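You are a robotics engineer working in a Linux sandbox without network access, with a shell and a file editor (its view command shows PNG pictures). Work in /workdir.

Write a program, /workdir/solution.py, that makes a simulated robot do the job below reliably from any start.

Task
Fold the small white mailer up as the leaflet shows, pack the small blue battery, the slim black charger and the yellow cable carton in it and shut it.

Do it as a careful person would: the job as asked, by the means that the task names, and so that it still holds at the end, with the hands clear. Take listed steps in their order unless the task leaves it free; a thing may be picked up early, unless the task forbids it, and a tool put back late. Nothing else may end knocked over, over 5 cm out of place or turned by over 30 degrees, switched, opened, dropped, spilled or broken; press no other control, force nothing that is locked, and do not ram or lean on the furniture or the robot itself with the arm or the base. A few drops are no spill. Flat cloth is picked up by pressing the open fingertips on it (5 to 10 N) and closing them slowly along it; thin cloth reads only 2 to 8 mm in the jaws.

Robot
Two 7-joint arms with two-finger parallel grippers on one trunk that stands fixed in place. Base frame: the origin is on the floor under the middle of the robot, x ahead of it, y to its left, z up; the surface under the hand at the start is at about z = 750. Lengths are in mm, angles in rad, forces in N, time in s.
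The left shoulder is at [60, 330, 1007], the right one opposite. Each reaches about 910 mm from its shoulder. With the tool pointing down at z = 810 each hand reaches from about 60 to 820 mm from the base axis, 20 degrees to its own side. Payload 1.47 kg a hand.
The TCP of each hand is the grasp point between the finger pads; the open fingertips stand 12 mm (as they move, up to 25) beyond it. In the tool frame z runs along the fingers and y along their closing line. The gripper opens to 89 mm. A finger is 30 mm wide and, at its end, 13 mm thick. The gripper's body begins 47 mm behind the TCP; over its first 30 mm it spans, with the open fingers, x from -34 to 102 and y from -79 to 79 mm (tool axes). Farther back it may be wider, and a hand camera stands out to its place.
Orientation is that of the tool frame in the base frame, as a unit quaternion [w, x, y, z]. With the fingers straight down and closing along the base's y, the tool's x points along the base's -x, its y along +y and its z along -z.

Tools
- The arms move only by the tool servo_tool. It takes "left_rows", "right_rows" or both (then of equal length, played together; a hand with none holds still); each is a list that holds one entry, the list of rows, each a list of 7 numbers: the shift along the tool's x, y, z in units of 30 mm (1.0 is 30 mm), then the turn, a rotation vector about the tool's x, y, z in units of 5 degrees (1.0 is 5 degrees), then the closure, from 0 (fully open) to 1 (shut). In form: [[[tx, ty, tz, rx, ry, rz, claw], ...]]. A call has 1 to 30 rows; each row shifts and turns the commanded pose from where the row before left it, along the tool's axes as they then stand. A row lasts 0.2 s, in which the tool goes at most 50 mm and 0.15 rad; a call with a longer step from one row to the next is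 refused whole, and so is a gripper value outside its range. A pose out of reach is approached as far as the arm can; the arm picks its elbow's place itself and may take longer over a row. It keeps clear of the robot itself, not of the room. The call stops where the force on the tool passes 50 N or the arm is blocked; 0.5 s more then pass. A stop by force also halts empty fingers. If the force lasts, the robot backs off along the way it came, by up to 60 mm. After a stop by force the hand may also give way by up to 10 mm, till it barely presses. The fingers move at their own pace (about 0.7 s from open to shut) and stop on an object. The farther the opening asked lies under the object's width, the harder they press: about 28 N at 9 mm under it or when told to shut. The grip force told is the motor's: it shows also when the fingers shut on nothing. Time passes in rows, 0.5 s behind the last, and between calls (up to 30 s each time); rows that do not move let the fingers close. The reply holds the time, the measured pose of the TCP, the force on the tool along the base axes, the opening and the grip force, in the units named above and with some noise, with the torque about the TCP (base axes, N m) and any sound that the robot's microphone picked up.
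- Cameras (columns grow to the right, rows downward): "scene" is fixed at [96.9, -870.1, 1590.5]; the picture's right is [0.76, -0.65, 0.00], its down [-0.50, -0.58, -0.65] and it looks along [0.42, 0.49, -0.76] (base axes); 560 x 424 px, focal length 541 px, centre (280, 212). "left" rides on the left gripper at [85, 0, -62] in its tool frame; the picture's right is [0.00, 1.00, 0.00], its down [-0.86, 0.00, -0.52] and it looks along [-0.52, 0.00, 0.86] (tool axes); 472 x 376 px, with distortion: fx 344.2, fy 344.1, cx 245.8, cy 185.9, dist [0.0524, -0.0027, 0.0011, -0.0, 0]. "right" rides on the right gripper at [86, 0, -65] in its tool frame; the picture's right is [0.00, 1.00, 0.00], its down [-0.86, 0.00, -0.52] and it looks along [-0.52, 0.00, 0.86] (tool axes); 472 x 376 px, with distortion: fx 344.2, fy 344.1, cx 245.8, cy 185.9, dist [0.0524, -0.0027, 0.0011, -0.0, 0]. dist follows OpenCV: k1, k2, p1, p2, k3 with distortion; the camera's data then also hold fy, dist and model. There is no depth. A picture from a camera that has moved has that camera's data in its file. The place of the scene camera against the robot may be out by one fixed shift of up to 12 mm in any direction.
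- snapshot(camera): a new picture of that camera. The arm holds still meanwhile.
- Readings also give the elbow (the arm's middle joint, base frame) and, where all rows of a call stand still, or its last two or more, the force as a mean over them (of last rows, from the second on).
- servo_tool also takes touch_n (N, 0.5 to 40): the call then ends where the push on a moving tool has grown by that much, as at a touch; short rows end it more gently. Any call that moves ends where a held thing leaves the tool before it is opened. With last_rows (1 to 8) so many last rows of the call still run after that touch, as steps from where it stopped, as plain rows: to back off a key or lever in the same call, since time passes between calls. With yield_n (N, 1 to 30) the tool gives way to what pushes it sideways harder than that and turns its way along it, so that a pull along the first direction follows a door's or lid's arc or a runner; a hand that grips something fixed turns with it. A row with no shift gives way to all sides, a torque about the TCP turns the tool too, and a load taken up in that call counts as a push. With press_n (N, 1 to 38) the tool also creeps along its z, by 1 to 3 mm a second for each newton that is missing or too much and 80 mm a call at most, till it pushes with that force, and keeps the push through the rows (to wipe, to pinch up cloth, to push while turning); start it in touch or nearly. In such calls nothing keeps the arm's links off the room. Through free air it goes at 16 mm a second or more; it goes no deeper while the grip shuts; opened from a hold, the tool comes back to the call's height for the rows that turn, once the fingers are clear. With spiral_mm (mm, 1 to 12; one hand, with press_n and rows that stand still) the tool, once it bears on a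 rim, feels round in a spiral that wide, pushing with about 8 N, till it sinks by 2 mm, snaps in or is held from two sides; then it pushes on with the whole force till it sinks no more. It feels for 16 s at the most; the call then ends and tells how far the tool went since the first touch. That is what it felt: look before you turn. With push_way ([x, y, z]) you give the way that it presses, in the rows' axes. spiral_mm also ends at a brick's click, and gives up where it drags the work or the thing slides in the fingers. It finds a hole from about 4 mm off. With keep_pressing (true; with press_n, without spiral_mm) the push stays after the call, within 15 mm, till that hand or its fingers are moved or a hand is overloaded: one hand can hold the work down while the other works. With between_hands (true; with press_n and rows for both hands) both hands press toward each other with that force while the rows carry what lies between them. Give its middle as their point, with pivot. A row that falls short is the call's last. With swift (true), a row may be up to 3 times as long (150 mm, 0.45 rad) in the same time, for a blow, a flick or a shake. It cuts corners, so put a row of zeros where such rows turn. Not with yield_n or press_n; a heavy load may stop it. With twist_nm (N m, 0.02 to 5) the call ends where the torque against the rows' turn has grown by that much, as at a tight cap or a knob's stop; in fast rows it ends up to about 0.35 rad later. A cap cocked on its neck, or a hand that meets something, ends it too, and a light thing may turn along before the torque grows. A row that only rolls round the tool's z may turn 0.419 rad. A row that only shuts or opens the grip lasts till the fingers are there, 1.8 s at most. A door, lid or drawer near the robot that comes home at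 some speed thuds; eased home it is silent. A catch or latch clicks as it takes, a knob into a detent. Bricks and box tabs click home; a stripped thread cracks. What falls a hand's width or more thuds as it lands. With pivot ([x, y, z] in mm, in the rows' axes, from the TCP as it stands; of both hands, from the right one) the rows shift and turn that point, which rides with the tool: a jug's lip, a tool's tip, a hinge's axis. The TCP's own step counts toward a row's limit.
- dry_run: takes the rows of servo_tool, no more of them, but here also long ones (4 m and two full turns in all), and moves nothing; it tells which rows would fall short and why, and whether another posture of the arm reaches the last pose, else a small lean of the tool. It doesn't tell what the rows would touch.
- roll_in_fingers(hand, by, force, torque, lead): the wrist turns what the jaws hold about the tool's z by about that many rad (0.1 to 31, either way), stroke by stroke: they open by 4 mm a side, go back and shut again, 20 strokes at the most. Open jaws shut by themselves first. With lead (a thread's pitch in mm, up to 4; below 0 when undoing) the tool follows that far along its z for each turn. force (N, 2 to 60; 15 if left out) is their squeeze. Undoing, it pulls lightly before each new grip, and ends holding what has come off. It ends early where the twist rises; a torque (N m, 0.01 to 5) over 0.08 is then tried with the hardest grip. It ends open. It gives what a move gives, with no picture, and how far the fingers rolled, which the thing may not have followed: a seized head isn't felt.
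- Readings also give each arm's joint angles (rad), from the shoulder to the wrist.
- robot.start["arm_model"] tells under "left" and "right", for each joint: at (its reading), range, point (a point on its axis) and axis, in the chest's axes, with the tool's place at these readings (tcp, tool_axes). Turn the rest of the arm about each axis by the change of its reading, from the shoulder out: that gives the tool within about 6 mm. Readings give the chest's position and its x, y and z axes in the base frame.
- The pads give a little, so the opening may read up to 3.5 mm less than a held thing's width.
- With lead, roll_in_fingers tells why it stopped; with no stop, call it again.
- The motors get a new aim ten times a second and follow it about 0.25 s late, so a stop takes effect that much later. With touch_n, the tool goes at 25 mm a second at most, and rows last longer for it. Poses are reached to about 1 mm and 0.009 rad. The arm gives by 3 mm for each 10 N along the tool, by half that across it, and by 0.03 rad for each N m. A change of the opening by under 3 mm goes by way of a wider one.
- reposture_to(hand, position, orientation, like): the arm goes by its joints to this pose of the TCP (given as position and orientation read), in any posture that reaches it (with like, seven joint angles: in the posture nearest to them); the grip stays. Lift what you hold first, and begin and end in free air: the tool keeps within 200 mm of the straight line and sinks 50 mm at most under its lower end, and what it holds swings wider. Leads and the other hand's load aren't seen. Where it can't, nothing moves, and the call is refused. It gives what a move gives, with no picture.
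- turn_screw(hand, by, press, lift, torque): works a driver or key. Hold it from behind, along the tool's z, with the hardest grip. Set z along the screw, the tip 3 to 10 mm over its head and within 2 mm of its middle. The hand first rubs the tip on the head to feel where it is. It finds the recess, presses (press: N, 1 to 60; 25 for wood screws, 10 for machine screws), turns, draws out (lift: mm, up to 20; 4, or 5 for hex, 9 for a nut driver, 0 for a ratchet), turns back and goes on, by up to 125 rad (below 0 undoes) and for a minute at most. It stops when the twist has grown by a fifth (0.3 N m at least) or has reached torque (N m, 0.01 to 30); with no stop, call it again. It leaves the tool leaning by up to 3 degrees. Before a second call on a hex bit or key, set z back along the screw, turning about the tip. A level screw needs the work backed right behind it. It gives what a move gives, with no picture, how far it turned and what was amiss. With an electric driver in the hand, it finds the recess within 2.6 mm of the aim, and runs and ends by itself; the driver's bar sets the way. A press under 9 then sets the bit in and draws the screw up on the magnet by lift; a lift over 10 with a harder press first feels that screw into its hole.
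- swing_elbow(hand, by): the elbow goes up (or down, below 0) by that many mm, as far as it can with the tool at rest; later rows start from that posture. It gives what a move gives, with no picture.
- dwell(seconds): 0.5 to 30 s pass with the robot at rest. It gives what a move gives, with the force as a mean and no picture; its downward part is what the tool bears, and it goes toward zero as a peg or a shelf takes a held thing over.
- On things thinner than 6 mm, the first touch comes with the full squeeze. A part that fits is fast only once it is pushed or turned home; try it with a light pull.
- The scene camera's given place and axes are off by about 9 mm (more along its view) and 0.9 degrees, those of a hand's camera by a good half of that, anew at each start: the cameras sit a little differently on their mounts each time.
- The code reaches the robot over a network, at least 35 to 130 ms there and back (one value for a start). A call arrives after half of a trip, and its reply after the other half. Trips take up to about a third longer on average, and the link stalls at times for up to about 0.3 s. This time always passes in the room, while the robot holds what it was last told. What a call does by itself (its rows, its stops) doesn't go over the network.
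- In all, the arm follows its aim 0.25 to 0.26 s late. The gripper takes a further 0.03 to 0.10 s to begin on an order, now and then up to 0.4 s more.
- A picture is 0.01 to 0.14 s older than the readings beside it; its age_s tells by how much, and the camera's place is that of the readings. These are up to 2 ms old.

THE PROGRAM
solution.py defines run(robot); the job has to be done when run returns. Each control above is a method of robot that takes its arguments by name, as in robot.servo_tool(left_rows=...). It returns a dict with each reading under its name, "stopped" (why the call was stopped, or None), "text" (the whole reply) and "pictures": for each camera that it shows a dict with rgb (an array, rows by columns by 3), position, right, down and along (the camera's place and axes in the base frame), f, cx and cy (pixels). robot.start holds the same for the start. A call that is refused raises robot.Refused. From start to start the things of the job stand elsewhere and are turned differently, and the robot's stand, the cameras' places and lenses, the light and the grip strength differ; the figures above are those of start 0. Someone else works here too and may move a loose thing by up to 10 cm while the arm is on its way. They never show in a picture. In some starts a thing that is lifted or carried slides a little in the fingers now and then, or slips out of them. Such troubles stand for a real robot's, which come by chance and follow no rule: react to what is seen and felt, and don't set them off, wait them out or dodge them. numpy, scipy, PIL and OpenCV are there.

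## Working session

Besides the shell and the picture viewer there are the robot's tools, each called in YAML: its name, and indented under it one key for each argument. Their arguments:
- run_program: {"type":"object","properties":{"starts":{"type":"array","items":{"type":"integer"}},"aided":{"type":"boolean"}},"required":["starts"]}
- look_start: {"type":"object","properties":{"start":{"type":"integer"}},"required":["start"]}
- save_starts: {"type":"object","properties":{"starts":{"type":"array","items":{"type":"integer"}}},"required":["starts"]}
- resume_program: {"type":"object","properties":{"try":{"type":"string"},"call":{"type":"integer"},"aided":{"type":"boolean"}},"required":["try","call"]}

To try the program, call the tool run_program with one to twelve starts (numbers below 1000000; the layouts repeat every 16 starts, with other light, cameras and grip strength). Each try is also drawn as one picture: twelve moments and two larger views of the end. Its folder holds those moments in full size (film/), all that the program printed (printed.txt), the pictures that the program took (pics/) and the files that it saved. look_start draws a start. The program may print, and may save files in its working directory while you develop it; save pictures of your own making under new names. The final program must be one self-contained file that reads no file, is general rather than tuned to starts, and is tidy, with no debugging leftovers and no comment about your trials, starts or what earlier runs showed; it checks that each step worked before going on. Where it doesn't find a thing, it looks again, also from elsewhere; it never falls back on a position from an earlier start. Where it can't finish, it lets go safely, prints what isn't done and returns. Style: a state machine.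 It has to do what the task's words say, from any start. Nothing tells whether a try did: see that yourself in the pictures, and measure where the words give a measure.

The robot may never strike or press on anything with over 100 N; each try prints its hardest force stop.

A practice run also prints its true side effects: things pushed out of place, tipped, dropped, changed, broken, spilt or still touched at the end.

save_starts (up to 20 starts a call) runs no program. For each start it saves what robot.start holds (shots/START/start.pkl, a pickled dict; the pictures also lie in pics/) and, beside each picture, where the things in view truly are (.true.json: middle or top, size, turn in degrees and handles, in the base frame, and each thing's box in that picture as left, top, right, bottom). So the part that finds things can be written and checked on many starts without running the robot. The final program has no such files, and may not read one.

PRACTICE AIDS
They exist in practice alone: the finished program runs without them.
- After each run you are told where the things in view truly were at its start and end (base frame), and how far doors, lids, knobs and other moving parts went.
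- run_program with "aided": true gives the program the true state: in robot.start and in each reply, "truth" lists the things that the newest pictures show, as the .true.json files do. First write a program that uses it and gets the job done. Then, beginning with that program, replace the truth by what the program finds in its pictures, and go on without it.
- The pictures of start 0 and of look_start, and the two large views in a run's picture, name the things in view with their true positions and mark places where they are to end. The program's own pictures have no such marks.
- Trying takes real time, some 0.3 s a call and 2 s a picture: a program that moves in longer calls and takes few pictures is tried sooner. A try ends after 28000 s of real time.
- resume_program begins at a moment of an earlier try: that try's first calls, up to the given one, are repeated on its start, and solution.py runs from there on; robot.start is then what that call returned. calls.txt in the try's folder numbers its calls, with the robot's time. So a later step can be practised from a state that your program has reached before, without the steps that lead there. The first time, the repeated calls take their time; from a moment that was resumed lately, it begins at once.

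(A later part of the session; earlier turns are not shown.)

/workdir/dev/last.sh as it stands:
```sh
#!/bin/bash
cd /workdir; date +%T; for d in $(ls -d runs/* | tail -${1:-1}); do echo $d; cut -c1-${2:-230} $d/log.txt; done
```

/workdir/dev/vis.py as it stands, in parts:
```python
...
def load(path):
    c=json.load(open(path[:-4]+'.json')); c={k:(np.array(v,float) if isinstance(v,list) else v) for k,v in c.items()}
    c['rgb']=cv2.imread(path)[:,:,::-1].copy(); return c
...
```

```bash
cd /workdir; dev/last.sh 1 215
```

```text
13:11:05
runs/055_start8
[0] start t=100.8 l: (-250.8 -5.9 59.9) F(-0.3 0.4 0.5) w0.0 r: (50.6 -51.1 8.5) F(-0.9 1.0 12.6) w2.8 fw=89 rfe=-11 liw=1 bw=84 rbe=-17 lwt=-1 l=1 lfe=-11 M=[0. 0. 2.] y-90 t0
[2] leaned t=103.0 l: (-250.8 -6.0 60.0) F(0.4 0.1 0.0) w0.0 r: (50.2 -51.6 8.3) F(2.7 -5.0 21.1) w2.8 fw=86 rfe=-11 liw=1 bw=83 rbe=-17 lwt=-1 l=1 lfe=-11 M=[0. 0. 2.] y-90 t0
   swing left [  70.  392. 1296.]
   swing left [  64.  378. 1301.]
   swing left [  46.  373. 1301.]
   swing left [  17.  363. 1300.]
   swing left [   3.  401. 1291.]
   swing left [   2.  410. 1286.]
   ELBOW [48.2, 460.1, 1273.9]
   swing left [  38.  374. 1302.]
[17] behind t=121.4 l: (-115.4 -93.0 28.0) F(0.3 0.2 0.2) w0.0 r: (50.0 -51.2 7.6) F(0.4 -1.9 15.3) w2.8 lfe=-11 fw=86 rfe=-11 lwt=-1 bw=83 rbe=-17 M=[0. 1. 2.] y-90 t0
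[18] ear 48 t=123.0 l: (-115.0 -35.2 25.3) F(-0.3 -2.0 -0.7) w0.0 r: (50.0 -50.8 7.5) F(1.3 -1.6 16.2) w3.0 lfe=50 fw=86 lwt=-1 rfe=-11 lbe=-17 bw=83 rbe=-17 M=[0. 1. 2.] y-90 t0
[19] ear 96 t=124.6 l: (-90.1 -18.1 26.1) F(-1.6 0.0 -0.4) w0.0 r: (50.0 -50.7 7.4) F(-0.6 -2.2 15.1) w3.0 lfe=95 fw=86 rfe=-11 lwt=-1 lbe=-17 bw=83 rbe=-17 M=[0. 1. 2.] y-90 t0
[20] ear 152 t=126.2 l: (-66.9 -30.2 25.0) F(-2.2 2.4 0.9) w0.0 r: (50.1 -51.2 7.3) F(-0.0 -0.3 14.1) w2.7 lfe=151 fw=86 rfe=-11 lwt=-1 lbe=-17 bw=83 rbe=-17 M=[0. 0. 2.] y-90 t0
[21] ear 174 t=127.8 l: (-63.1 -34.9 26.3) F(-2.3 3.0 -0.5) w0.0 r: (50.2 -51.3 7.2) F(1.0 -0.9 15.5) w3.1 lfe=172 fw=86 rfe=-11 lwt=-1 lbe=-17 bw=83 rbe=-17 M=[0. 0. 2.] y-89 t0
[22] rest t=129.8 l: (-144.5 -20.9 25.8) F(1.0 -0.7 0.0) w0.0 r: (50.1 -51.3 7.1) F(1.4 -2.5 16.5) w3.1 lwt=-1 fw=86 rfe=-11 lfe=89 lbe=-17 bw=83 rbe=-17 M=[0. 0. 2.] y-89 t0
[24] behind t=131.6 l: (-123.2 89.2 27.1) F(0.1 -0.0 0.2) w0.0 r: (50.0 -51.0 7.1) F(0.9 -2.1 16.2) w3.1 lbe=-17 fw=86 rfe=-11 lwt=-1 bw=83 rbe=-17 lfe=89 M=[0. 0. 2.] y-89 t0
[25] ear 48 t=133.2 l: (-123.8 36.5 24.2) F(-3.2 4.7 0.2) w0.0 r: (50.0 -51.6 7.3) F(0.8 -0.8 15.0) w3.1 lbe=29 fw=86 low=-1 rfe=-11 lfe=89 bw=97 rbe=-17 M=[-1. -1.  2.] y-89 t0
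[26] ear 96 t=134.9 l: (-88.7 21.1 24.1) F(-1.5 0.1 0.1) w0.0 r: (50.2 -51.3 6.8) F(-0.1 -2.3 15.7) w3.1 lbe=97 fw=86 rfe=-11 lfe=89 lwt=1 row=1 bw=92 rbe=-17 M=[0. 0. 2.] y-89 t0
[27] ear 152 t=136.5 l: (-60.6 34.2 24.2) F(-0.7 -0.2 -0.3) w0.0 r: (50.1 -51.0 6.8) F(1.9 -1.6 16.9) w3.1 lbe=149 fw=86 rfe=-11 lfe=89 lwt=1 bw=74 row=1 l=1 M=[0. 1. 2.] y-90 t0
[28] ear 174 t=138.1 l: (-53.6 49.5 24.7) F(-1.9 -4.3 2.5) w0.0 r: (50.4 -49.9 6.6) F(0.5 -0.2 16.3) w3.2 lbe=172 fw=85 rfe=-11 lfe=89 bw=60 row=1 lwt=1 l=1 M=[2. 4. 1.] y-92 t0
[29] rest t=140.1 l: (-145.6 19.2 25.1) F(0.3 -0.3 -0.3) w0.0 r: (50.4 -50.3 6.7) F(0.7 1.2 15.5) w3.2 lwt=1 fw=86 rfe=-11 lbe=90 row=1 lfe=89 bw=65 rbe=-12 M=[1. 2. 2.] y-90 t0
[30] stood t=143.2 l: (-111.9 56.0 104.5) F(0.0 1.5 0.7) w0.0 r: (50.4 -50.6 6.6) F(1.0 0.6 14.1) w2.9 llw=8 fw=86 rfe=-11 row=1 lbe=90 bw=93 rbe=-12 lwt=1 lfe=89 M=[0. 1. 2.] y-90 t1
[31] rest t=144.8 l: (-172.4 90.4 105.2) F(-0.7 -0.3 0.0) w0.0 r: (50.3 -50.6 6.6) F(2.0 0.3 17.1) w2.9 fw=86 rfe=-11 row=1 llw=2 bw=88 rbe=-12 lfe=89 l=2 lwt=1 M=[0. 1. 2.] y-90 t0
[32] aloft t=147.8 l: (-253.0 -18.6 15.3) F(0.2 0.6 0.1) w0.0 r: (54.4 -49.8 19.0) F(0.8 1.1 -0.8) w2.9 fw=84 rfe=-11 row=7 rwt=2 bw=85 rbe=-13 lwt=1 lfe=89 riw=1 l=1 M=[ 4.  2. 21.] y-90 t10
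[33] under t=148.8 l: (-204.7 -19.8 18.2) F(-0.8 -0.7 0.6) w0.0 r: (54.1 -49.8 19.0) F(0.3 -0.9 -0.8) w2.9 fw=84 rfe=-11 lwt=1 row=7 rwt=2 bw=85 rbe=-13 lfe=89 riw=1 M=[ 3.  2. 21.] y-90 t10
[34] lifted t=150.4 l: (-194.9 -20.2 42.9) F(-0.4 -0.3 -0.7) w0.0 r: (52.3 -50.7 11.6) F(2.1 0.1 -0.1) w2.9 liw=6 fw=83 rfe=-11 lwt=7 row=1 low=21 rwt=1 bw=84 rbe=-13 lfe=89 lbe=90 riw=1 M=[2. 1. 4.] y-90 t3
[35] held t=151.6 l: (-199.8 -18.9 43.6) F(-0.8 -0.8 0.6) w0.0 r: (50.2 -51.6 6.5) F(-0.1 -0.2 7.5) w2.9 liw=6 fw=86 rfe=-11 lwt=7 row=1 low=23 rwt=1 bw=84 rbe=-13 lfe=89 lbe=90 riw=1 M=[0. 1. 2.] y-90 t0
[36] raised t=152.8 l: (-164.2 -18.5 75.8) F(-1.0 -0.4 -0.5) w0.0 r: (50.2 -51.7 6.6) F(0.6 -0.6 7.3) w2.9 liw=6 fw=86 rfe=-11 lwt=7 row=1 low=47 lfe=89 rwt=1 bw=84 llw=1 rbe=-13 lbe=90 M=[0. 1. 2.] y-90 t0
[37] raised t=154.5 l: (-89.0 -19.7 96.2) F(-0.4 -1.0 0.5) w0.0 r: (50.3 -51.7 6.5) F(-0.7 -0.7 8.7) w2.9 liw=6 lwt=7 fw=86 rfe=-11 lfe=90 low=90 llw=1 row=1 lbe=90 rwt=1 bw=84 rbe=-13 M=[0. 1. 2.] y-90 t0
[38] turned t=158.6 l: (-96.6 -13.1 97.8) F(-0.2 0.2 0.5) w0.0 r: (50.4 -51.7 6.3) F(-0.1 -1.0 9.9) w2.9 liw=4 fw=86 rfe=-11 lwt=5 llw=1 low=90 row=1 lfe=90 lbe=90 rwt=1 bw=84 rbe=-13 M=[0. 1. 2.] y-90 t0
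[39] opened t=161.5 l: (-78.5 -19.6 75.1) F(0.7 -0.3 1.7) w48.1 r: (50.4 -51.5 6.2) F(0.2 -0.4 9.0) w2.9 lwt=50 liw=10 fw=86 rfe=-11 lfe=90 low=90 lbe=90 llw=1 row=1 rwt=1 bw=84 l=1 M=[0. 1. 1.] y-90 t0
[40] over t=162.9 l: (-70.3 -16.6 59.3) F(-1.0 0.1 0.2) w47.3 r: (50.4 -51.5 6.2) F(-0.7 -0.3 8.0) w2.9 lwt=81 liw=9 lfe=90 low=90 fw=86 rfe=-11 lbe=90 llw=1 row=1 l=1 bw=84 rwt=1 M=[0. 1. 1.] y-90 t0
[41] over t=164.3 l: (-67.5 -12.7 41.8) F(0.6 0.9 2.6) w48.0 r: (50.4 -51.4 6.3) F(-0.2 -0.9 7.9) w2.9 lwt=92 liw=26 low=90 lfe=90 fw=86 rfe=-11 lbe=90 row=1 llw=1 bw=84 l=1 rwt=1 M=[0. 1. 1.] y-90 t0
   ODD 42 ['stopped in row 6 (left hand): the held thing left the tool; the commanded pose is now the measured one'] 
[42] slip t=166.4 l: (-78.2 -12.8 24.4) F(0.7 -1.2 -0.6) w22.4 r: (50.4 -51.8 6.3) F(-0.3 -0.3 0.8) w2.9 lwt=93 liw=68 low=90 lfe=90 lbe=90 fw=86 rfe=-11 row=1 llw=1 bw=84 rwt=1 rbe=-13 M=[0. 1. 1.] y-90 t0
[43] over t=167.2 l: (-79.0 -12.2 25.2) F(1.1 -0.0 -0.7) w22.7 r: (49.9 -51.2 6.2) F(0.5 -1.2 7.1) w2.9 lwt=93 liw=68 low=89 lfe=89 lbe=89 fw=86 rfe=-11 row=1 llw=1 bw=84 rwt=1 rbe=-13 M=[0. 1. 2.] y-90 t0
[44] squeezed t=168.9 l: (-81.5 -11.3 25.6) F(1.8 -2.0 4.1) w18.8 r: (49.2 -50.2 6.2) F(-0.8 0.9 6.4) w2.9 lwt=85 liw=82 low=89 lfe=89 lbe=89 fw=86 rfe=-11 row=1 llw=1 bw=84 rwt=1 rbe=-13 M=[-1.  2.  1.] y-90 t0
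[45] squeezed t=170.4 l: (-83.3 -11.2 26.3) F(1.0 -1.9 5.2) w14.8 r: (49.1 -50.3 6.2) F(-0.6 1.4 5.0) w2.9 lwt=74 liw=98 low=89 lfe=89 lbe=89 fw=86 rfe=-11 row=1 llw=1 bw=84 rwt=1 rbe=-13 M=[-1.  2.  1.] y-90 t0
[46] squeezed t=171.9 l: (-85.6 -11.1 26.2) F(-2.4 -1.1 6.7) w9.1 r: (49.2 -50.3 6.2) F(2.2 0.6 5.8) w2.9 lwt=70 liw=110 low=90 lfe=90 lbe=90 fw=85 rfe=-11 row=1 llw=1 bw=84 rwt=1 rbe=-13 M=[-1.  2.  1.] y-90 t0
[47] opened t=173.3 l: (-83.5 -11.0 27.6) F(0.1 0.3 0.2) w29.6 r: (49.2 -50.6 6.1) F(0.6 0.4 5.2) w2.9 lwt=75 liw=104 low=90 lfe=89 lbe=89 fw=86 rfe=-11 row=1 llw=1 bw=84 rwt=1 rbe=-13 M=[-1.  2.  2.] y-90 t0
[48] clear t=174.3 l: (-84.5 -10.2 94.5) F(-0.9 0.2 -0.9) w29.6 r: (49.3 -50.7 6.1) F(1.1 -0.3 8.3) w2.9 fw=86 rfe=-11 lwt=75 llw=1 liw=104 low=90 lfe=89 row=1 lbe=89 l=1 rwt=1 bw=84 M=[-1.  1.  2.] y-90 t0
[49] over t=175.7 l: (-83.8 -8.4 70.0) F(-0.9 -0.8 0.1) w0.1 r: (49.3 -50.7 6.1) F(0.6 -0.4 7.9) w2.9 lwt=76 fw=86 rfe=-11 liw=104 low=90 lfe=89 lbe=89 llw=1 row=1 l=1 rwt=1 bw=84 M=[-1.  1.  2.] y-90 t0
   ODD 50 ['heard: click'] 
[50] press t=176.9 l: (-84.1 -8.1 66.8) F(-0.4 0.6 1.3) w0.1 r: (49.3 -50.6 6.0) F(-0.9 -1.3 7.4) w2.9 lwt=80 fw=86 rfe=-11 liw=99 low=90 lfe=89 lbe=89 llw=1 row=1 l=1 rwt=1 bw=84 M=[-1.  2.  1.] y-90 t0
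[51] press t=177.9 l: (-82.8 -8.2 65.9) F(-0.7 -3.5 9.3) w0.1 r: (49.3 -50.6 6.0) F(-0.9 -0.2 5.5) w2.9 lwt=86 fw=86 rfe=-11 liw=93 low=90 lfe=90 lbe=90 llw=1 row=1 l=1 rwt=1 bw=84 M=[-1.  2.  1.] y-90 t0
[52] press t=178.9 l: (-82.6 -8.2 65.3) F(-1.0 -4.9 15.4) w0.1 r: (49.3 -50.6 6.0) F(0.8 -1.0 6.6) w2.9 lwt=92 fw=86 rfe=-11 liw=87 low=90 lfe=90 lbe=90 llw=1 row=1 l=1 bw=84 rwt=1 M=[-1.  2.  1.] y-90 t0
[53] press t=179.9 l: (-82.4 -8.1 65.1) F(-5.0 -9.8 27.0) w0.1 r: (49.4 -50.5 6.0) F(-0.5 1.2 4.8) w2.9 lwt=93 fw=86 rfe=-11 liw=86 low=90 lfe=91 lbe=90 llw=1 row=1 l=1 bw=84 rwt=1 M=[-1.  2.  1.] y-90 t0
[54] up t=181.1 l: (-84.6 -8.2 102.7) F(-0.1 -0.3 -1.0) w0.1 r: (49.4 -50.6 6.0) F(-1.3 0.0 5.2) w2.9 fw=85 rfe=-11 lwt=93 llw=1 row=1 liw=86 low=90 lfe=89 lbe=89 l=1 rwt=1 bw=84 M=[-1.  2.  2.] y-90 t0
[56] released t=184.8 l: (-131.2 -31.8 149.8) F(-0.9 0.2 -0.3) w0.1 r: (49.7 -59.5 88.9) F(-0.0 -0.4 1.0) w42.2 fw=89 rfe=-11 llw=1 lwt=93 l=1 lfe=89 bw=84 low=90 liw=86 rbe=-13 M=[-1.  2.  1.] y-90 t0
   swing right [  72. -376. 1301.]
   swing right [  -3. -421. 1280.]
[63] look t=199.5 l: (-109.3 -49.6 150.5) F(-0.1 0.5 -0.4) w0.1 r: (218.5 -30.5 151.4) F(-0.7 0.1 0.2) w0.0 lwt=93 llw=1 lfe=89 low=90 liw=86 tf=1 lbe=89 l=1 riw=1 fw=89 rfe=-11 M=[-1.  2.  1.] y-90 t0
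[64] pinched t=202.7 l: (-49.5 -50.9 16.3) F(-0.3 -0.8 2.2) w2.7 r: (218.5 -30.5 151.4) F(0.5 -0.2 0.1) w0.0 lfe=89 fw=90 liw=86 low=90 lwt=93 bw=84 llw=1 l=1 rfe=-11 riw=1 M=[0. 1. 2.] y-90 t0
[65] clamped t=204.1 l: (-49.5 -51.6 16.2) F(0.6 -1.0 19.0) w2.7 r: (218.6 -31.3 151.5) F(0.4 -0.4 -0.3) w0.0 lfe=89 fw=90 liw=86 low=90 lwt=93 bw=84 llw=1 l=1 rfe=-11 riw=1 M=[ 0. -0.  2.] y-90 t0
[67] leaned t=206.3 l: (-48.4 -54.0 16.2) F(-1.1 -0.6 12.7) w2.7 r: (218.5 -31.2 151.5) F(0.5 0.3 -0.1) w0.0 lfe=89 fw=90 liw=86 low=90 lwt=93 bw=84 llw=1 l=1 rfe=-11 riw=1 M=[ 1. -1.  5.] y-90 t4
[69] shifted t=209.2 l: (-49.3 -53.7 18.6) F(-0.2 -0.2 -0.8) w2.7 r: (322.4 -30.0 151.4) F(-0.0 -0.2 0.1) w0.0 lfe=89 fw=90 liw=86 low=90 lwt=93 bw=84 llw=1 l=1 rfe=-11 rbe=-13 tf=1 M=[-0. -1.  7.] y-90 t4
[71] clamped t=211.2 l: (-48.4 -54.0 16.1) F(0.2 0.9 13.5) w2.7 r: (323.3 -30.2 151.4) F(-0.9 -0.3 -0.4) w0.0 lfe=89 fw=90 liw=86 low=90 lwt=93 bw=84 llw=1 l=1 rfe=-11 rbe=-13 tf=1 M=[ 2. -1.  6.] y-90 t5
   swing right [ -40. -386. 1280.]
   swing right [ -44. -415. 1275.]
   swing right [ -40. -412. 1275.]
   swing right [ -38. -412. 1276.]
[81] behind t=225.9 l: (-48.4 -54.8 15.7) F(-1.4 -0.1 16.4) w2.7 r: (116.9 -95.5 24.1) F(0.9 0.1 -0.6) w0.0 lfe=89 rfe=-11 fw=89 liw=86 low=90 lwt=93 rwt=1 row=1 riw=1 bw=84 llw=1 l=1 M=[ 2. -2.  5.] y-90 t4
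[82] ear 48 t=227.5 l: (-48.4 -54.4 15.6) F(-1.3 0.0 14.6) w3.2 r: (115.9 -34.5 24.3) F(1.2 -0.3 -0.4) w0.0 rfe=53 lfe=89 row=1 rwt=1 fw=89 liw=86 low=90 lwt=93 riw=1 rbe=-13 bw=84 M=[ 1. -1.  5.] y-89 t4
[83] ear 96 t=229.2 l: (-48.4 -54.5 15.6) F(-0.4 0.0 14.5) w3.2 r: (89.4 -18.3 25.7) F(0.6 0.1 -0.7) w0.0 rfe=98 row=1 lfe=89 fw=89 rwt=1 liw=86 low=90 lwt=93 rbe=-13 riw=1 bw=84 M=[ 1. -1.  5.] y-89 t4
[84] ear 152 t=230.8 l: (-48.4 -54.9 15.7) F(-2.8 0.0 15.5) w2.9 r: (66.9 -29.7 25.7) F(2.0 1.9 -1.9) w0.0 rfe=145 lfe=89 row=1 fw=89 liw=86 low=90 lwt=93 rwt=1 rbe=-13 riw=1 bw=84 M=[ 2. -2.  5.] y-90 t4
[85] ear 174 t=232.4 l: (-48.3 -55.0 15.9) F(-2.1 -0.2 16.2) w3.5 r: (62.5 -35.7 25.9) F(1.5 0.8 -1.2) w0.0 rfe=170 lfe=89 fw=89 row=1 liw=86 low=90 lwt=93 rwt=1 rbe=-13 riw=1 bw=84 M=[ 2. -2.  5.] y-90 t4
[86] rest t=234.4 l: (-48.2 -55.1 15.9) F(-1.9 -1.1 16.1) w3.5 r: (142.8 -20.6 25.5) F(-1.0 0.0 0.1) w0.0 rwt=1 lfe=89 riw=1 fw=89 row=1 liw=86 low=90 lwt=93 rfe=86 rbe=-13 bw=84 M=[ 2. -3.  5.] y-90 t4
[88] behind t=237.7 l: (-48.1 -55.1 15.9) F(-0.4 -0.5 14.9) w3.5 r: (125.1 90.6 26.3) F(0.5 0.6 -0.3) w0.0 lfe=89 rbe=-13 fw=89 liw=86 low=90 lwt=93 rwt=1 row=1 riw=1 bw=84 rfe=86 M=[ 2. -3.  5.] y-90 t3
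[89] ear 48 t=239.3 l: (-48.1 -55.3 15.8) F(-1.8 -1.3 14.8) w3.5 r: (117.4 34.2 25.9) F(0.6 1.1 0.1) w0.0 rbe=46 lfe=89 rwt=1 row=1 fw=89 liw=86 low=90 lwt=93 riw=1 rfe=86 bw=84 M=[ 2. -3.  5.] y-90 t4
[90] ear 96 t=241.0 l: (-48.1 -55.3 15.9) F(-1.3 -1.2 15.4) w3.5 r: (88.2 17.7 24.0) F(1.2 -0.3 0.5) w0.0 rbe=100 row=1 lfe=89 rfe=86 fw=88 rwt=1 liw=86 low=90 lwt=93 riw=1 bw=84 M=[ 2. -3.  4.] y-90 t3
[91] ear 152 t=242.6 l: (-48.1 -55.1 15.9) F(-1.0 -1.1 15.0) w3.5 r: (59.7 33.8 23.8) F(0.2 -0.9 -0.3) w0.0 rbe=170 lfe=89 fw=87 row=1 liw=86 rfe=91 low=90 lwt=93 bw=84 rwt=1 riw=1 M=[ 2. -2.  3.] y-90 t2
[92] ear 174 t=244.2 l: (-48.5 -52.4 15.9) F(0.8 3.8 12.2) w3.9 r: (52.2 45.2 23.3) F(1.4 -6.1 -0.5) w0.0 rbe=172 lfe=89 fw=86 row=1 liw=86 rfe=94 low=90 lwt=93 bw=84 rwt=1 riw=1 M=[-2.  4.  3.] y-86 t1
[93] rest t=246.2 l: (-48.5 -54.4 16.0) F(-2.2 0.6 15.4) w2.8 r: (144.8 18.6 27.1) F(0.0 0.3 -0.3) w0.0 rwt=1 lfe=89 riw=1 fw=86 row=1 liw=87 low=90 lwt=93 rbe=94 rfe=86 bw=84 M=[ 1. -1.  2.] y-90 t1
[94] stood t=249.5 l: (-48.4 -54.8 15.8) F(-0.9 0.0 12.5) w2.8 r: (109.6 56.6 104.9) F(0.2 0.9 0.7) w0.0 rlw=8 lfe=89 fw=86 liw=87 low=90 lwt=93 rbe=94 bw=90 row=1 rwt=1 rfe=86 l=3 M=[ 2. -2.  3.] y-90 t1
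[95] rest t=251.1 l: (-48.3 -54.7 15.8) F(-1.6 -0.1 14.0) w2.8 r: (167.6 88.8 105.0) F(-0.5 0.8 -0.3) w0.0 lfe=89 fw=86 liw=87 low=90 lwt=93 rlw=1 bw=90 llw=1 l=2 riw=1 rfe=86 rwt=1 M=[ 2. -2.  3.] y-90 t1
[96] aloft t=253.3 l: (-53.3 -54.9 21.8) F(0.8 1.1 -0.6) w2.8 r: (254.0 -20.9 17.5) F(-0.2 -0.3 -0.3) w0.0 lfe=89 fw=86 liw=87 low=90 lwt=93 riw=1 bw=90 rwt=1 llw=1 l=1 rfe=86 M=[-1. -2. 17.] y-90 t10
[97] under t=254.3 l: (-53.2 -54.8 21.8) F(0.2 1.0 -0.1) w2.8 r: (206.8 -19.2 18.4) F(-0.3 0.1 0.4) w0.0 lfe=89 riw=1 fw=86 liw=87 low=90 lwt=93 rwt=1 bw=90 llw=1 l=1 rfe=86 M=[-1. -2. 17.] y-90 t10
[98] lifted t=256.2 l: (-47.8 -55.0 16.4) F(-0.2 -0.2 0.9) w2.8 r: (195.3 -17.8 41.7) F(0.7 -0.1 -1.9) w0.0 lfe=89 riw=6 fw=86 liw=87 low=90 lwt=93 rwt=7 row=24 bw=90 rfe=86 llw=1 l=1 M=[ 2. -3.  2.] y-90 t0
[99] held t=257.4 l: (-48.4 -54.0 15.4) F(2.3 1.6 7.7) w2.8 r: (195.8 -16.6 41.6) F(-0.2 -0.3 -0.6) w0.0 lfe=89 riw=6 fw=86 liw=87 low=90 lwt=93 rwt=7 row=24 bw=90 rfe=86 llw=1 l=1 M=[ 1. -2.  2.] y-90 t0
[100] raised t=258.6 l: (-48.8 -54.4 15.4) F(0.8 1.2 9.6) w2.8 r: (165.2 -17.3 73.7) F(0.7 -1.2 -0.6) w0.0 riw=6 lfe=89 fw=86 liw=87 low=90 rwt=7 lwt=93 row=48 rlw=1 rfe=86 bw=90 rbe=94 M=[ 1. -2.  2.] y-90 t0
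[101] raised t=260.2 l: (-49.1 -54.3 15.6) F(0.5 0.3 6.4) w2.8 r: (91.2 -19.1 93.7) F(0.5 0.1 0.9) w0.0 riw=5 lfe=89 rwt=6 fw=86 liw=87 low=90 lwt=93 rlw=1 rfe=90 row=90 rbe=94 bw=90 M=[ 1. -3.  2.] y-90 t0
[102] turned t=264.3 l: (-49.4 -54.5 15.5) F(-0.5 1.1 8.4) w2.8 r: (97.5 -12.6 99.7) F(0.7 0.1 -0.3) w0.0 riw=4 lfe=89 fw=86 rwt=5 rlw=1 liw=87 low=90 lwt=93 row=90 rfe=90 rbe=94 bw=90 M=[ 0. -3.  2.] y-90 t0
[103] opened t=267.2 l: (-49.3 -54.6 15.5) F(-0.2 0.5 10.2) w2.8 r: (77.5 -19.3 74.1) F(-0.2 -0.3 1.9) w48.2 rwt=53 riw=11 lfe=89 fw=86 liw=87 rfe=90 row=90 low=90 lwt=93 rlw=1 rbe=94 l=1 M=[ 0. -3.  1.] y-90 t0
[104] over t=268.6 l: (-49.3 -54.6 15.4) F(-0.6 0.9 10.8) w2.8 r: (71.2 -16.9 59.5) F(-0.3 -0.7 1.9) w48.2 rwt=80 riw=10 lfe=89 row=90 rfe=91 fw=86 liw=87 low=90 rbe=94 lwt=93 rlw=1 l=1 M=[ 0. -3.  2.] y-90 t0
[105] over t=270.0 l: (-49.3 -54.6 15.3) F(-1.2 0.7 10.0) w2.8 r: (66.7 -12.4 43.5) F(0.5 -0.5 2.5) w48.2 rwt=99 riw=14 row=90 lfe=89 rfe=90 fw=86 rbe=94 liw=87 low=90 lwt=93 rlw=1 bw=90 M=[ 0. -3.  1.] y-90 t0
   ODD 106 ['stopped in row 6 (right hand): the held thing left the tool; the commanded pose is now the measured one'] 
[106] slip t=272.0 l: (-49.2 -55.2 15.0) F(0.1 -0.6 1.7) w2.8 r: (79.0 -11.9 26.9) F(-1.0 0.4 -0.3) w23.0 rwt=98 riw=61 row=90 rfe=90 lfe=89 rbe=94 fw=86 liw=87 low=90 lwt=93 rlw=1 bw=90 M=[ 0. -3.  2.] y-90 t0
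[107] over t=272.8 l: (-49.2 -55.0 14.9) F(1.0 -0.7 10.2) w2.8 r: (78.8 -11.3 26.6) F(-1.2 -1.9 4.5) w23.0 rwt=98 riw=61 row=90 rfe=90 lfe=89 rbe=93 fw=86 liw=87 low=90 lwt=93 rlw=1 bw=90 M=[ 0. -3.  1.] y-90 t0
[108] squeezed t=274.0 l: (-49.0 -54.7 14.8) F(0.4 -0.7 9.2) w2.8 r: (80.7 -10.7 26.6) F(-3.4 -2.2 2.8) w20.4 rwt=92 riw=72 row=89 rfe=89 lfe=89 rbe=89 fw=86 liw=87 low=90 lwt=93 rlw=1 bw=90 M=[ 0. -3.  1.] y-90 t0
[109] squeezed t=275.0 l: (-48.9 -54.7 14.7) F(0.5 -0.8 8.7) w2.8 r: (81.0 -10.7 26.7) F(-3.9 0.3 1.8) w20.1 rwt=90 riw=74 row=89 rfe=89 lfe=89 rbe=89 fw=86 liw=87 low=90 lwt=93 rlw=1 bw=90 M=[ 1. -3.  1.] y-90 t0
[110] squeezed t=276.0 l: (-48.9 -54.7 14.6) F(0.7 0.1 10.0) w2.8 r: (81.2 -10.7 26.8) F(-2.4 -0.9 3.7) w19.5 rwt=89 riw=76 row=89 rfe=89 lfe=89 rbe=89 fw=86 liw=87 low=90 lwt=93 rlw=1 bw=90 M=[ 1. -3.  1.] y-90 t0
[111] opened t=277.8 l: (-48.8 -54.7 14.5) F(0.8 0.4 8.4) w2.8 r: (78.2 -9.8 27.3) F(-0.5 -0.6 0.6) w30.5 rwt=89 riw=65 row=88 rfe=89 lfe=89 rbe=89 fw=86 liw=87 low=90 lwt=93 rlw=1 bw=90 M=[ 1. -3.  2.] y-90 t0
[112] clear t=278.8 l: (-48.8 -54.6 14.5) F(2.4 1.7 6.9) w2.8 r: (81.0 -9.4 94.2) F(0.8 0.8 0.4) w30.5 lfe=89 riw=39 fw=86 rlw=1 liw=87 low=90 lwt=93 rwt=55 rfe=87 rbe=89 row=52 M=[ 1. -3.  2.] y-90 t0
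[113] over t=281.0 l: (-49.0 -54.9 14.5) F(2.7 0.6 7.0) w2.8 r: (84.5 -8.5 71.2) F(0.1 0.5 0.9) w0.0 lfe=89 riw=50 fw=86 liw=87 rlw=1 low=90 rfe=86 lwt=93 rbe=89 rwt=70 row=30 M=[ 1. -3.  2.] y-90 t0
[114] press t=282.0 l: (-49.2 -54.9 14.5) F(2.3 2.0 5.4) w3.2 r: (84.0 -8.5 65.4) F(-0.1 0.4 0.3) w0.0 lfe=89 riw=53 fw=86 liw=87 rfe=86 rlw=1 low=90 rbe=89 lwt=93 row=27 rwt=74 M=[ 1. -3.  2.] y-90 t0
[115] press t=283.0 l: (-49.5 -55.0 14.5) F(0.1 0.3 9.4) w2.7 r: (83.5 -8.3 61.3) F(-0.4 0.9 0.4) w0.0 lfe=89 riw=55 fw=86 rfe=88 liw=87 rbe=89 low=90 rlw=1 lwt=93 row=25 rwt=76 M=[ 0. -3.  2.] y-90 t0
[116] press t=284.0 l: (-49.8 -55.0 14.4) F(0.6 -0.7 7.8) w2.7 r: (82.1 -7.7 57.1) F(-0.1 0.7 1.1) w0.0 lfe=89 riw=56 fw=86 rfe=89 rbe=89 liw=87 low=90 rlw=1 lwt=93 row=24 rwt=78 M=[ 0. -3.  1.] y-90 t0
[117] press t=285.0 l: (-49.9 -55.1 14.4) F(1.0 0.5 7.1) w2.7 r: (82.1 -7.4 54.8) F(-0.9 -1.6 3.7) w0.0 lfe=89 riw=58 fw=86 rfe=90 rbe=90 liw=87 low=90 lwt=92 rlw=1 row=23 rwt=80 l=-1 M=[ 0. -3.  1.] y-90 t0
[118] press t=285.9 l: (-49.9 -55.0 14.3) F(0.1 1.1 6.2) w2.7 r: (80.7 -7.0 53.8) F(-0.7 0.1 8.8) w0.0 lfe=89 riw=58 rfe=90 fw=86 rbe=90 liw=87 low=90 lwt=92 rlw=1 row=23 rwt=80 l=-1 M=[ 0. -3.  1.] y-90 t0
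[119] press t=286.9 l: (-49.8 -55.1 14.2) F(1.3 2.1 7.1) w2.7 r: (80.2 -7.2 52.9) F(1.3 -3.8 16.3) w0.0 lfe=89 riw=58 rfe=90 fw=86 rbe=90 liw=87 low=90 lwt=92 rlw=1 row=23 rwt=80 l=-1 M=[ 0. -3.  1.] y-90 t0
[120] up t=288.2 l: (-49.1 -55.4 14.5) F(3.0 -1.5 8.8) w2.7 r: (82.1 -9.5 94.7) F(-0.2 0.1 -0.3) w0.0 lfe=89 fw=86 riw=39 rlw=1 liw=87 low=90 lwt=92 rfe=86 rwt=56 rbe=90 row=39 l=-1 M=[ 1. -4.  3.] y-90 t1
[122] released t=291.7 l: (-50.9 -60.7 89.9) F(0.3 0.5 0.1) w42.1 r: (129.7 -29.7 150.8) F(0.0 0.5 0.3) w0.0 lwt=92 lfe=89 fw=90 liw=87 rlw=1 low=90 riw=39 llw=1 l=-1 rwt=55 tf=1 bw=90 M=[-1. -1.  1.] y-90 t0
[123] end t=291.7 l: (-50.9 -60.7 89.9) F(0.3 0.5 0.1) w42.1 r: (129.7 -29.7 150.8) F(0.0 0.5 0.3) w0.0 lwt=92 lfe=89 fw=90 liw=87 rlw=1 low=90 riw=39 llw=1 l=-1 rwt=55 tf=1 bw=90 M=[-1. -1.  1.] y-90 t0
```

```bash
cd /workdir
sed -n 168,180p runs/055_start8/calls.txt | cut -c1-150; python3 - <<'E'
import json,glob
for s in range(16):
    T={}
    for f in glob.glob(f'/workdir/shots/{s}/pics/*.true.json'):
        d=json.load(open(f)); d=d if isinstance(d,list) else d.get('things',d)
        for t in d: T[t['name']]=t
    if s==0:
        for n,t in T.items():
            if 'mailer' not in n or n=='small white mailer': print(t)
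    print(s,[(n.replace('small ','')[:14],[round(x) for x in t.get('centre',t.get('top',[0]))[:2]],round(t.get('yaw',0))) for n,t in T.items() if 'mailer ' not in n])
E
```

```text
168 264.3 s servo_tool
169 267.2 s servo_tool
170 268.6 s servo_tool
171 270.0 s servo_tool
172 272.0 s servo_tool
173 272.8 s servo_tool
174 274.0 s servo_tool
175 275.0 s servo_tool
176 276.0 s servo_tool
177 277.8 s servo_tool
178 278.8 s servo_tool
179 281.0 s servo_tool
180 282.0 s servo_tool
{'name': 'small white mailer', 'centre': [433.0, -15.0, 751.0], 'size': [176.0, 103.0, 3.0], 'yaw': -122.0, 'tilt': 0, 'foot_top_z': [750.0, 753.0], 'box': [-5, -14, 235, 160]}
{'name': 'small blue battery', 'centre': [664.0, 162.0, 759.0], 'size': [55.0, 71.0, 19.0], 'yaw': 31.0, 'tilt': 0, 'foot_top_z': [750.0, 769.0], 'box': [262, 235, 335, 294]}
{'name': 'slim black charger', 'centre': [604.0, -228.0, 758.0], 'size': [36.0, 56.0, 16.0], 'yaw': -109.0, 'tilt': 0, 'foot_top_z': [750.0, 766.0]}
{'name': 'yellow cable carton', 'centre': [686.0, -320.0, 758.0], 'size': [40.0, 75.0, 16.0], 'yaw': 59.0, 'tilt': 0, 'foot_top_z': [750.0, 766.0]}
0 [('white mailer', [433, -15], -122), ('blue battery', [664, 162], 31), ('slim black cha', [604, -228], -109), ('yellow cable c', [686, -320], 59)]
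1 [('white mailer', [592, -20], 159), ('blue battery', [719, 205], -171), ('slim black cha', [636, -304], 56), ('yellow cable c', [799, -206], -159)]
2 [('white mailer', [385, 43], -105), ('blue battery', [581, 199], 66), ('slim black cha', [581, -183], 5), ('yellow cable c', [589, -277], 8)]
3 [('white mailer', [473, -58], -69), ('blue battery', [569, 198], -42), ('slim black cha', [677, -167], -6), ('yellow cable c', [684, -325], -42)]
4 [('white mailer', [515, 186], 159), ('blue battery', [636, 347], -174), ('slim black cha', [627, -95], -134), ('yellow cable c', [627, -180], -80)]
5 [('white mailer', [436, 34], -84), ('blue battery', [587, 328], -5), ('slim black cha', [631, -311], -91), ('yellow cable c', [707, -158], -111)]
6 [('white mailer', [571, 96], -50), ('blue battery', [681, 348], 177), ('slim black cha', [795, -64], -29), ('yellow cable c', [789, -208], -32), ('red switch of ', [530, 455], 0)]
7 [('white mailer', [342, 128], -119), ('blue battery', [525, 342], 60), ('slim black cha', [621, -92], 51), ('yellow cable c', [520, -169], -167)]
8 [('white mailer', [484, 35], -89), ('blue battery', [651, 280], -34), ('slim black cha', [575, -246], 107), ('yellow cable c', [587, -321], -111)]
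9 [('white mailer', [613, 115], 3), ('blue battery', [635, 436], 129), ('slim black cha', [742, -61], -30), ('yellow cable c', [733, -169], 28)]
10 [('white mailer', [409, 86], -121), ('blue battery', [665, 170], -147), ('slim black cha', [704, -88], -147), ('yellow cable c', [539, -253], 126)]
11 [('white mailer', [580, -80], -83), ('blue battery', [708, 208], 17), ('slim black cha', [728, -272], -133), ('yellow cable c', [795, -387], -79)]
12 [('white mailer', [432, 64], -77), ('blue battery', [669, 242], 46), ('slim black cha', [610, -81], 92), ('yellow cable c', [590, -194], -111)]
13 [('white mailer', [457, -38], 162), ('blue battery', [528, 152], 45), ('slim black cha', [645, -216], -44), ('yellow cable c', [636, -339], -56)]
14 [('white mailer', [480, -29], -63), ('blue battery', [563, 220], 41), ('slim black cha', [561, -391], 63), ('yellow cable c', [655, -299], 7)]
15 [('white mailer', [478, 22], -81), ('blue battery', [532, 260], 156), ('slim black cha', [591, -328], 149), ('yellow cable c', [651, -177], -46)]
```

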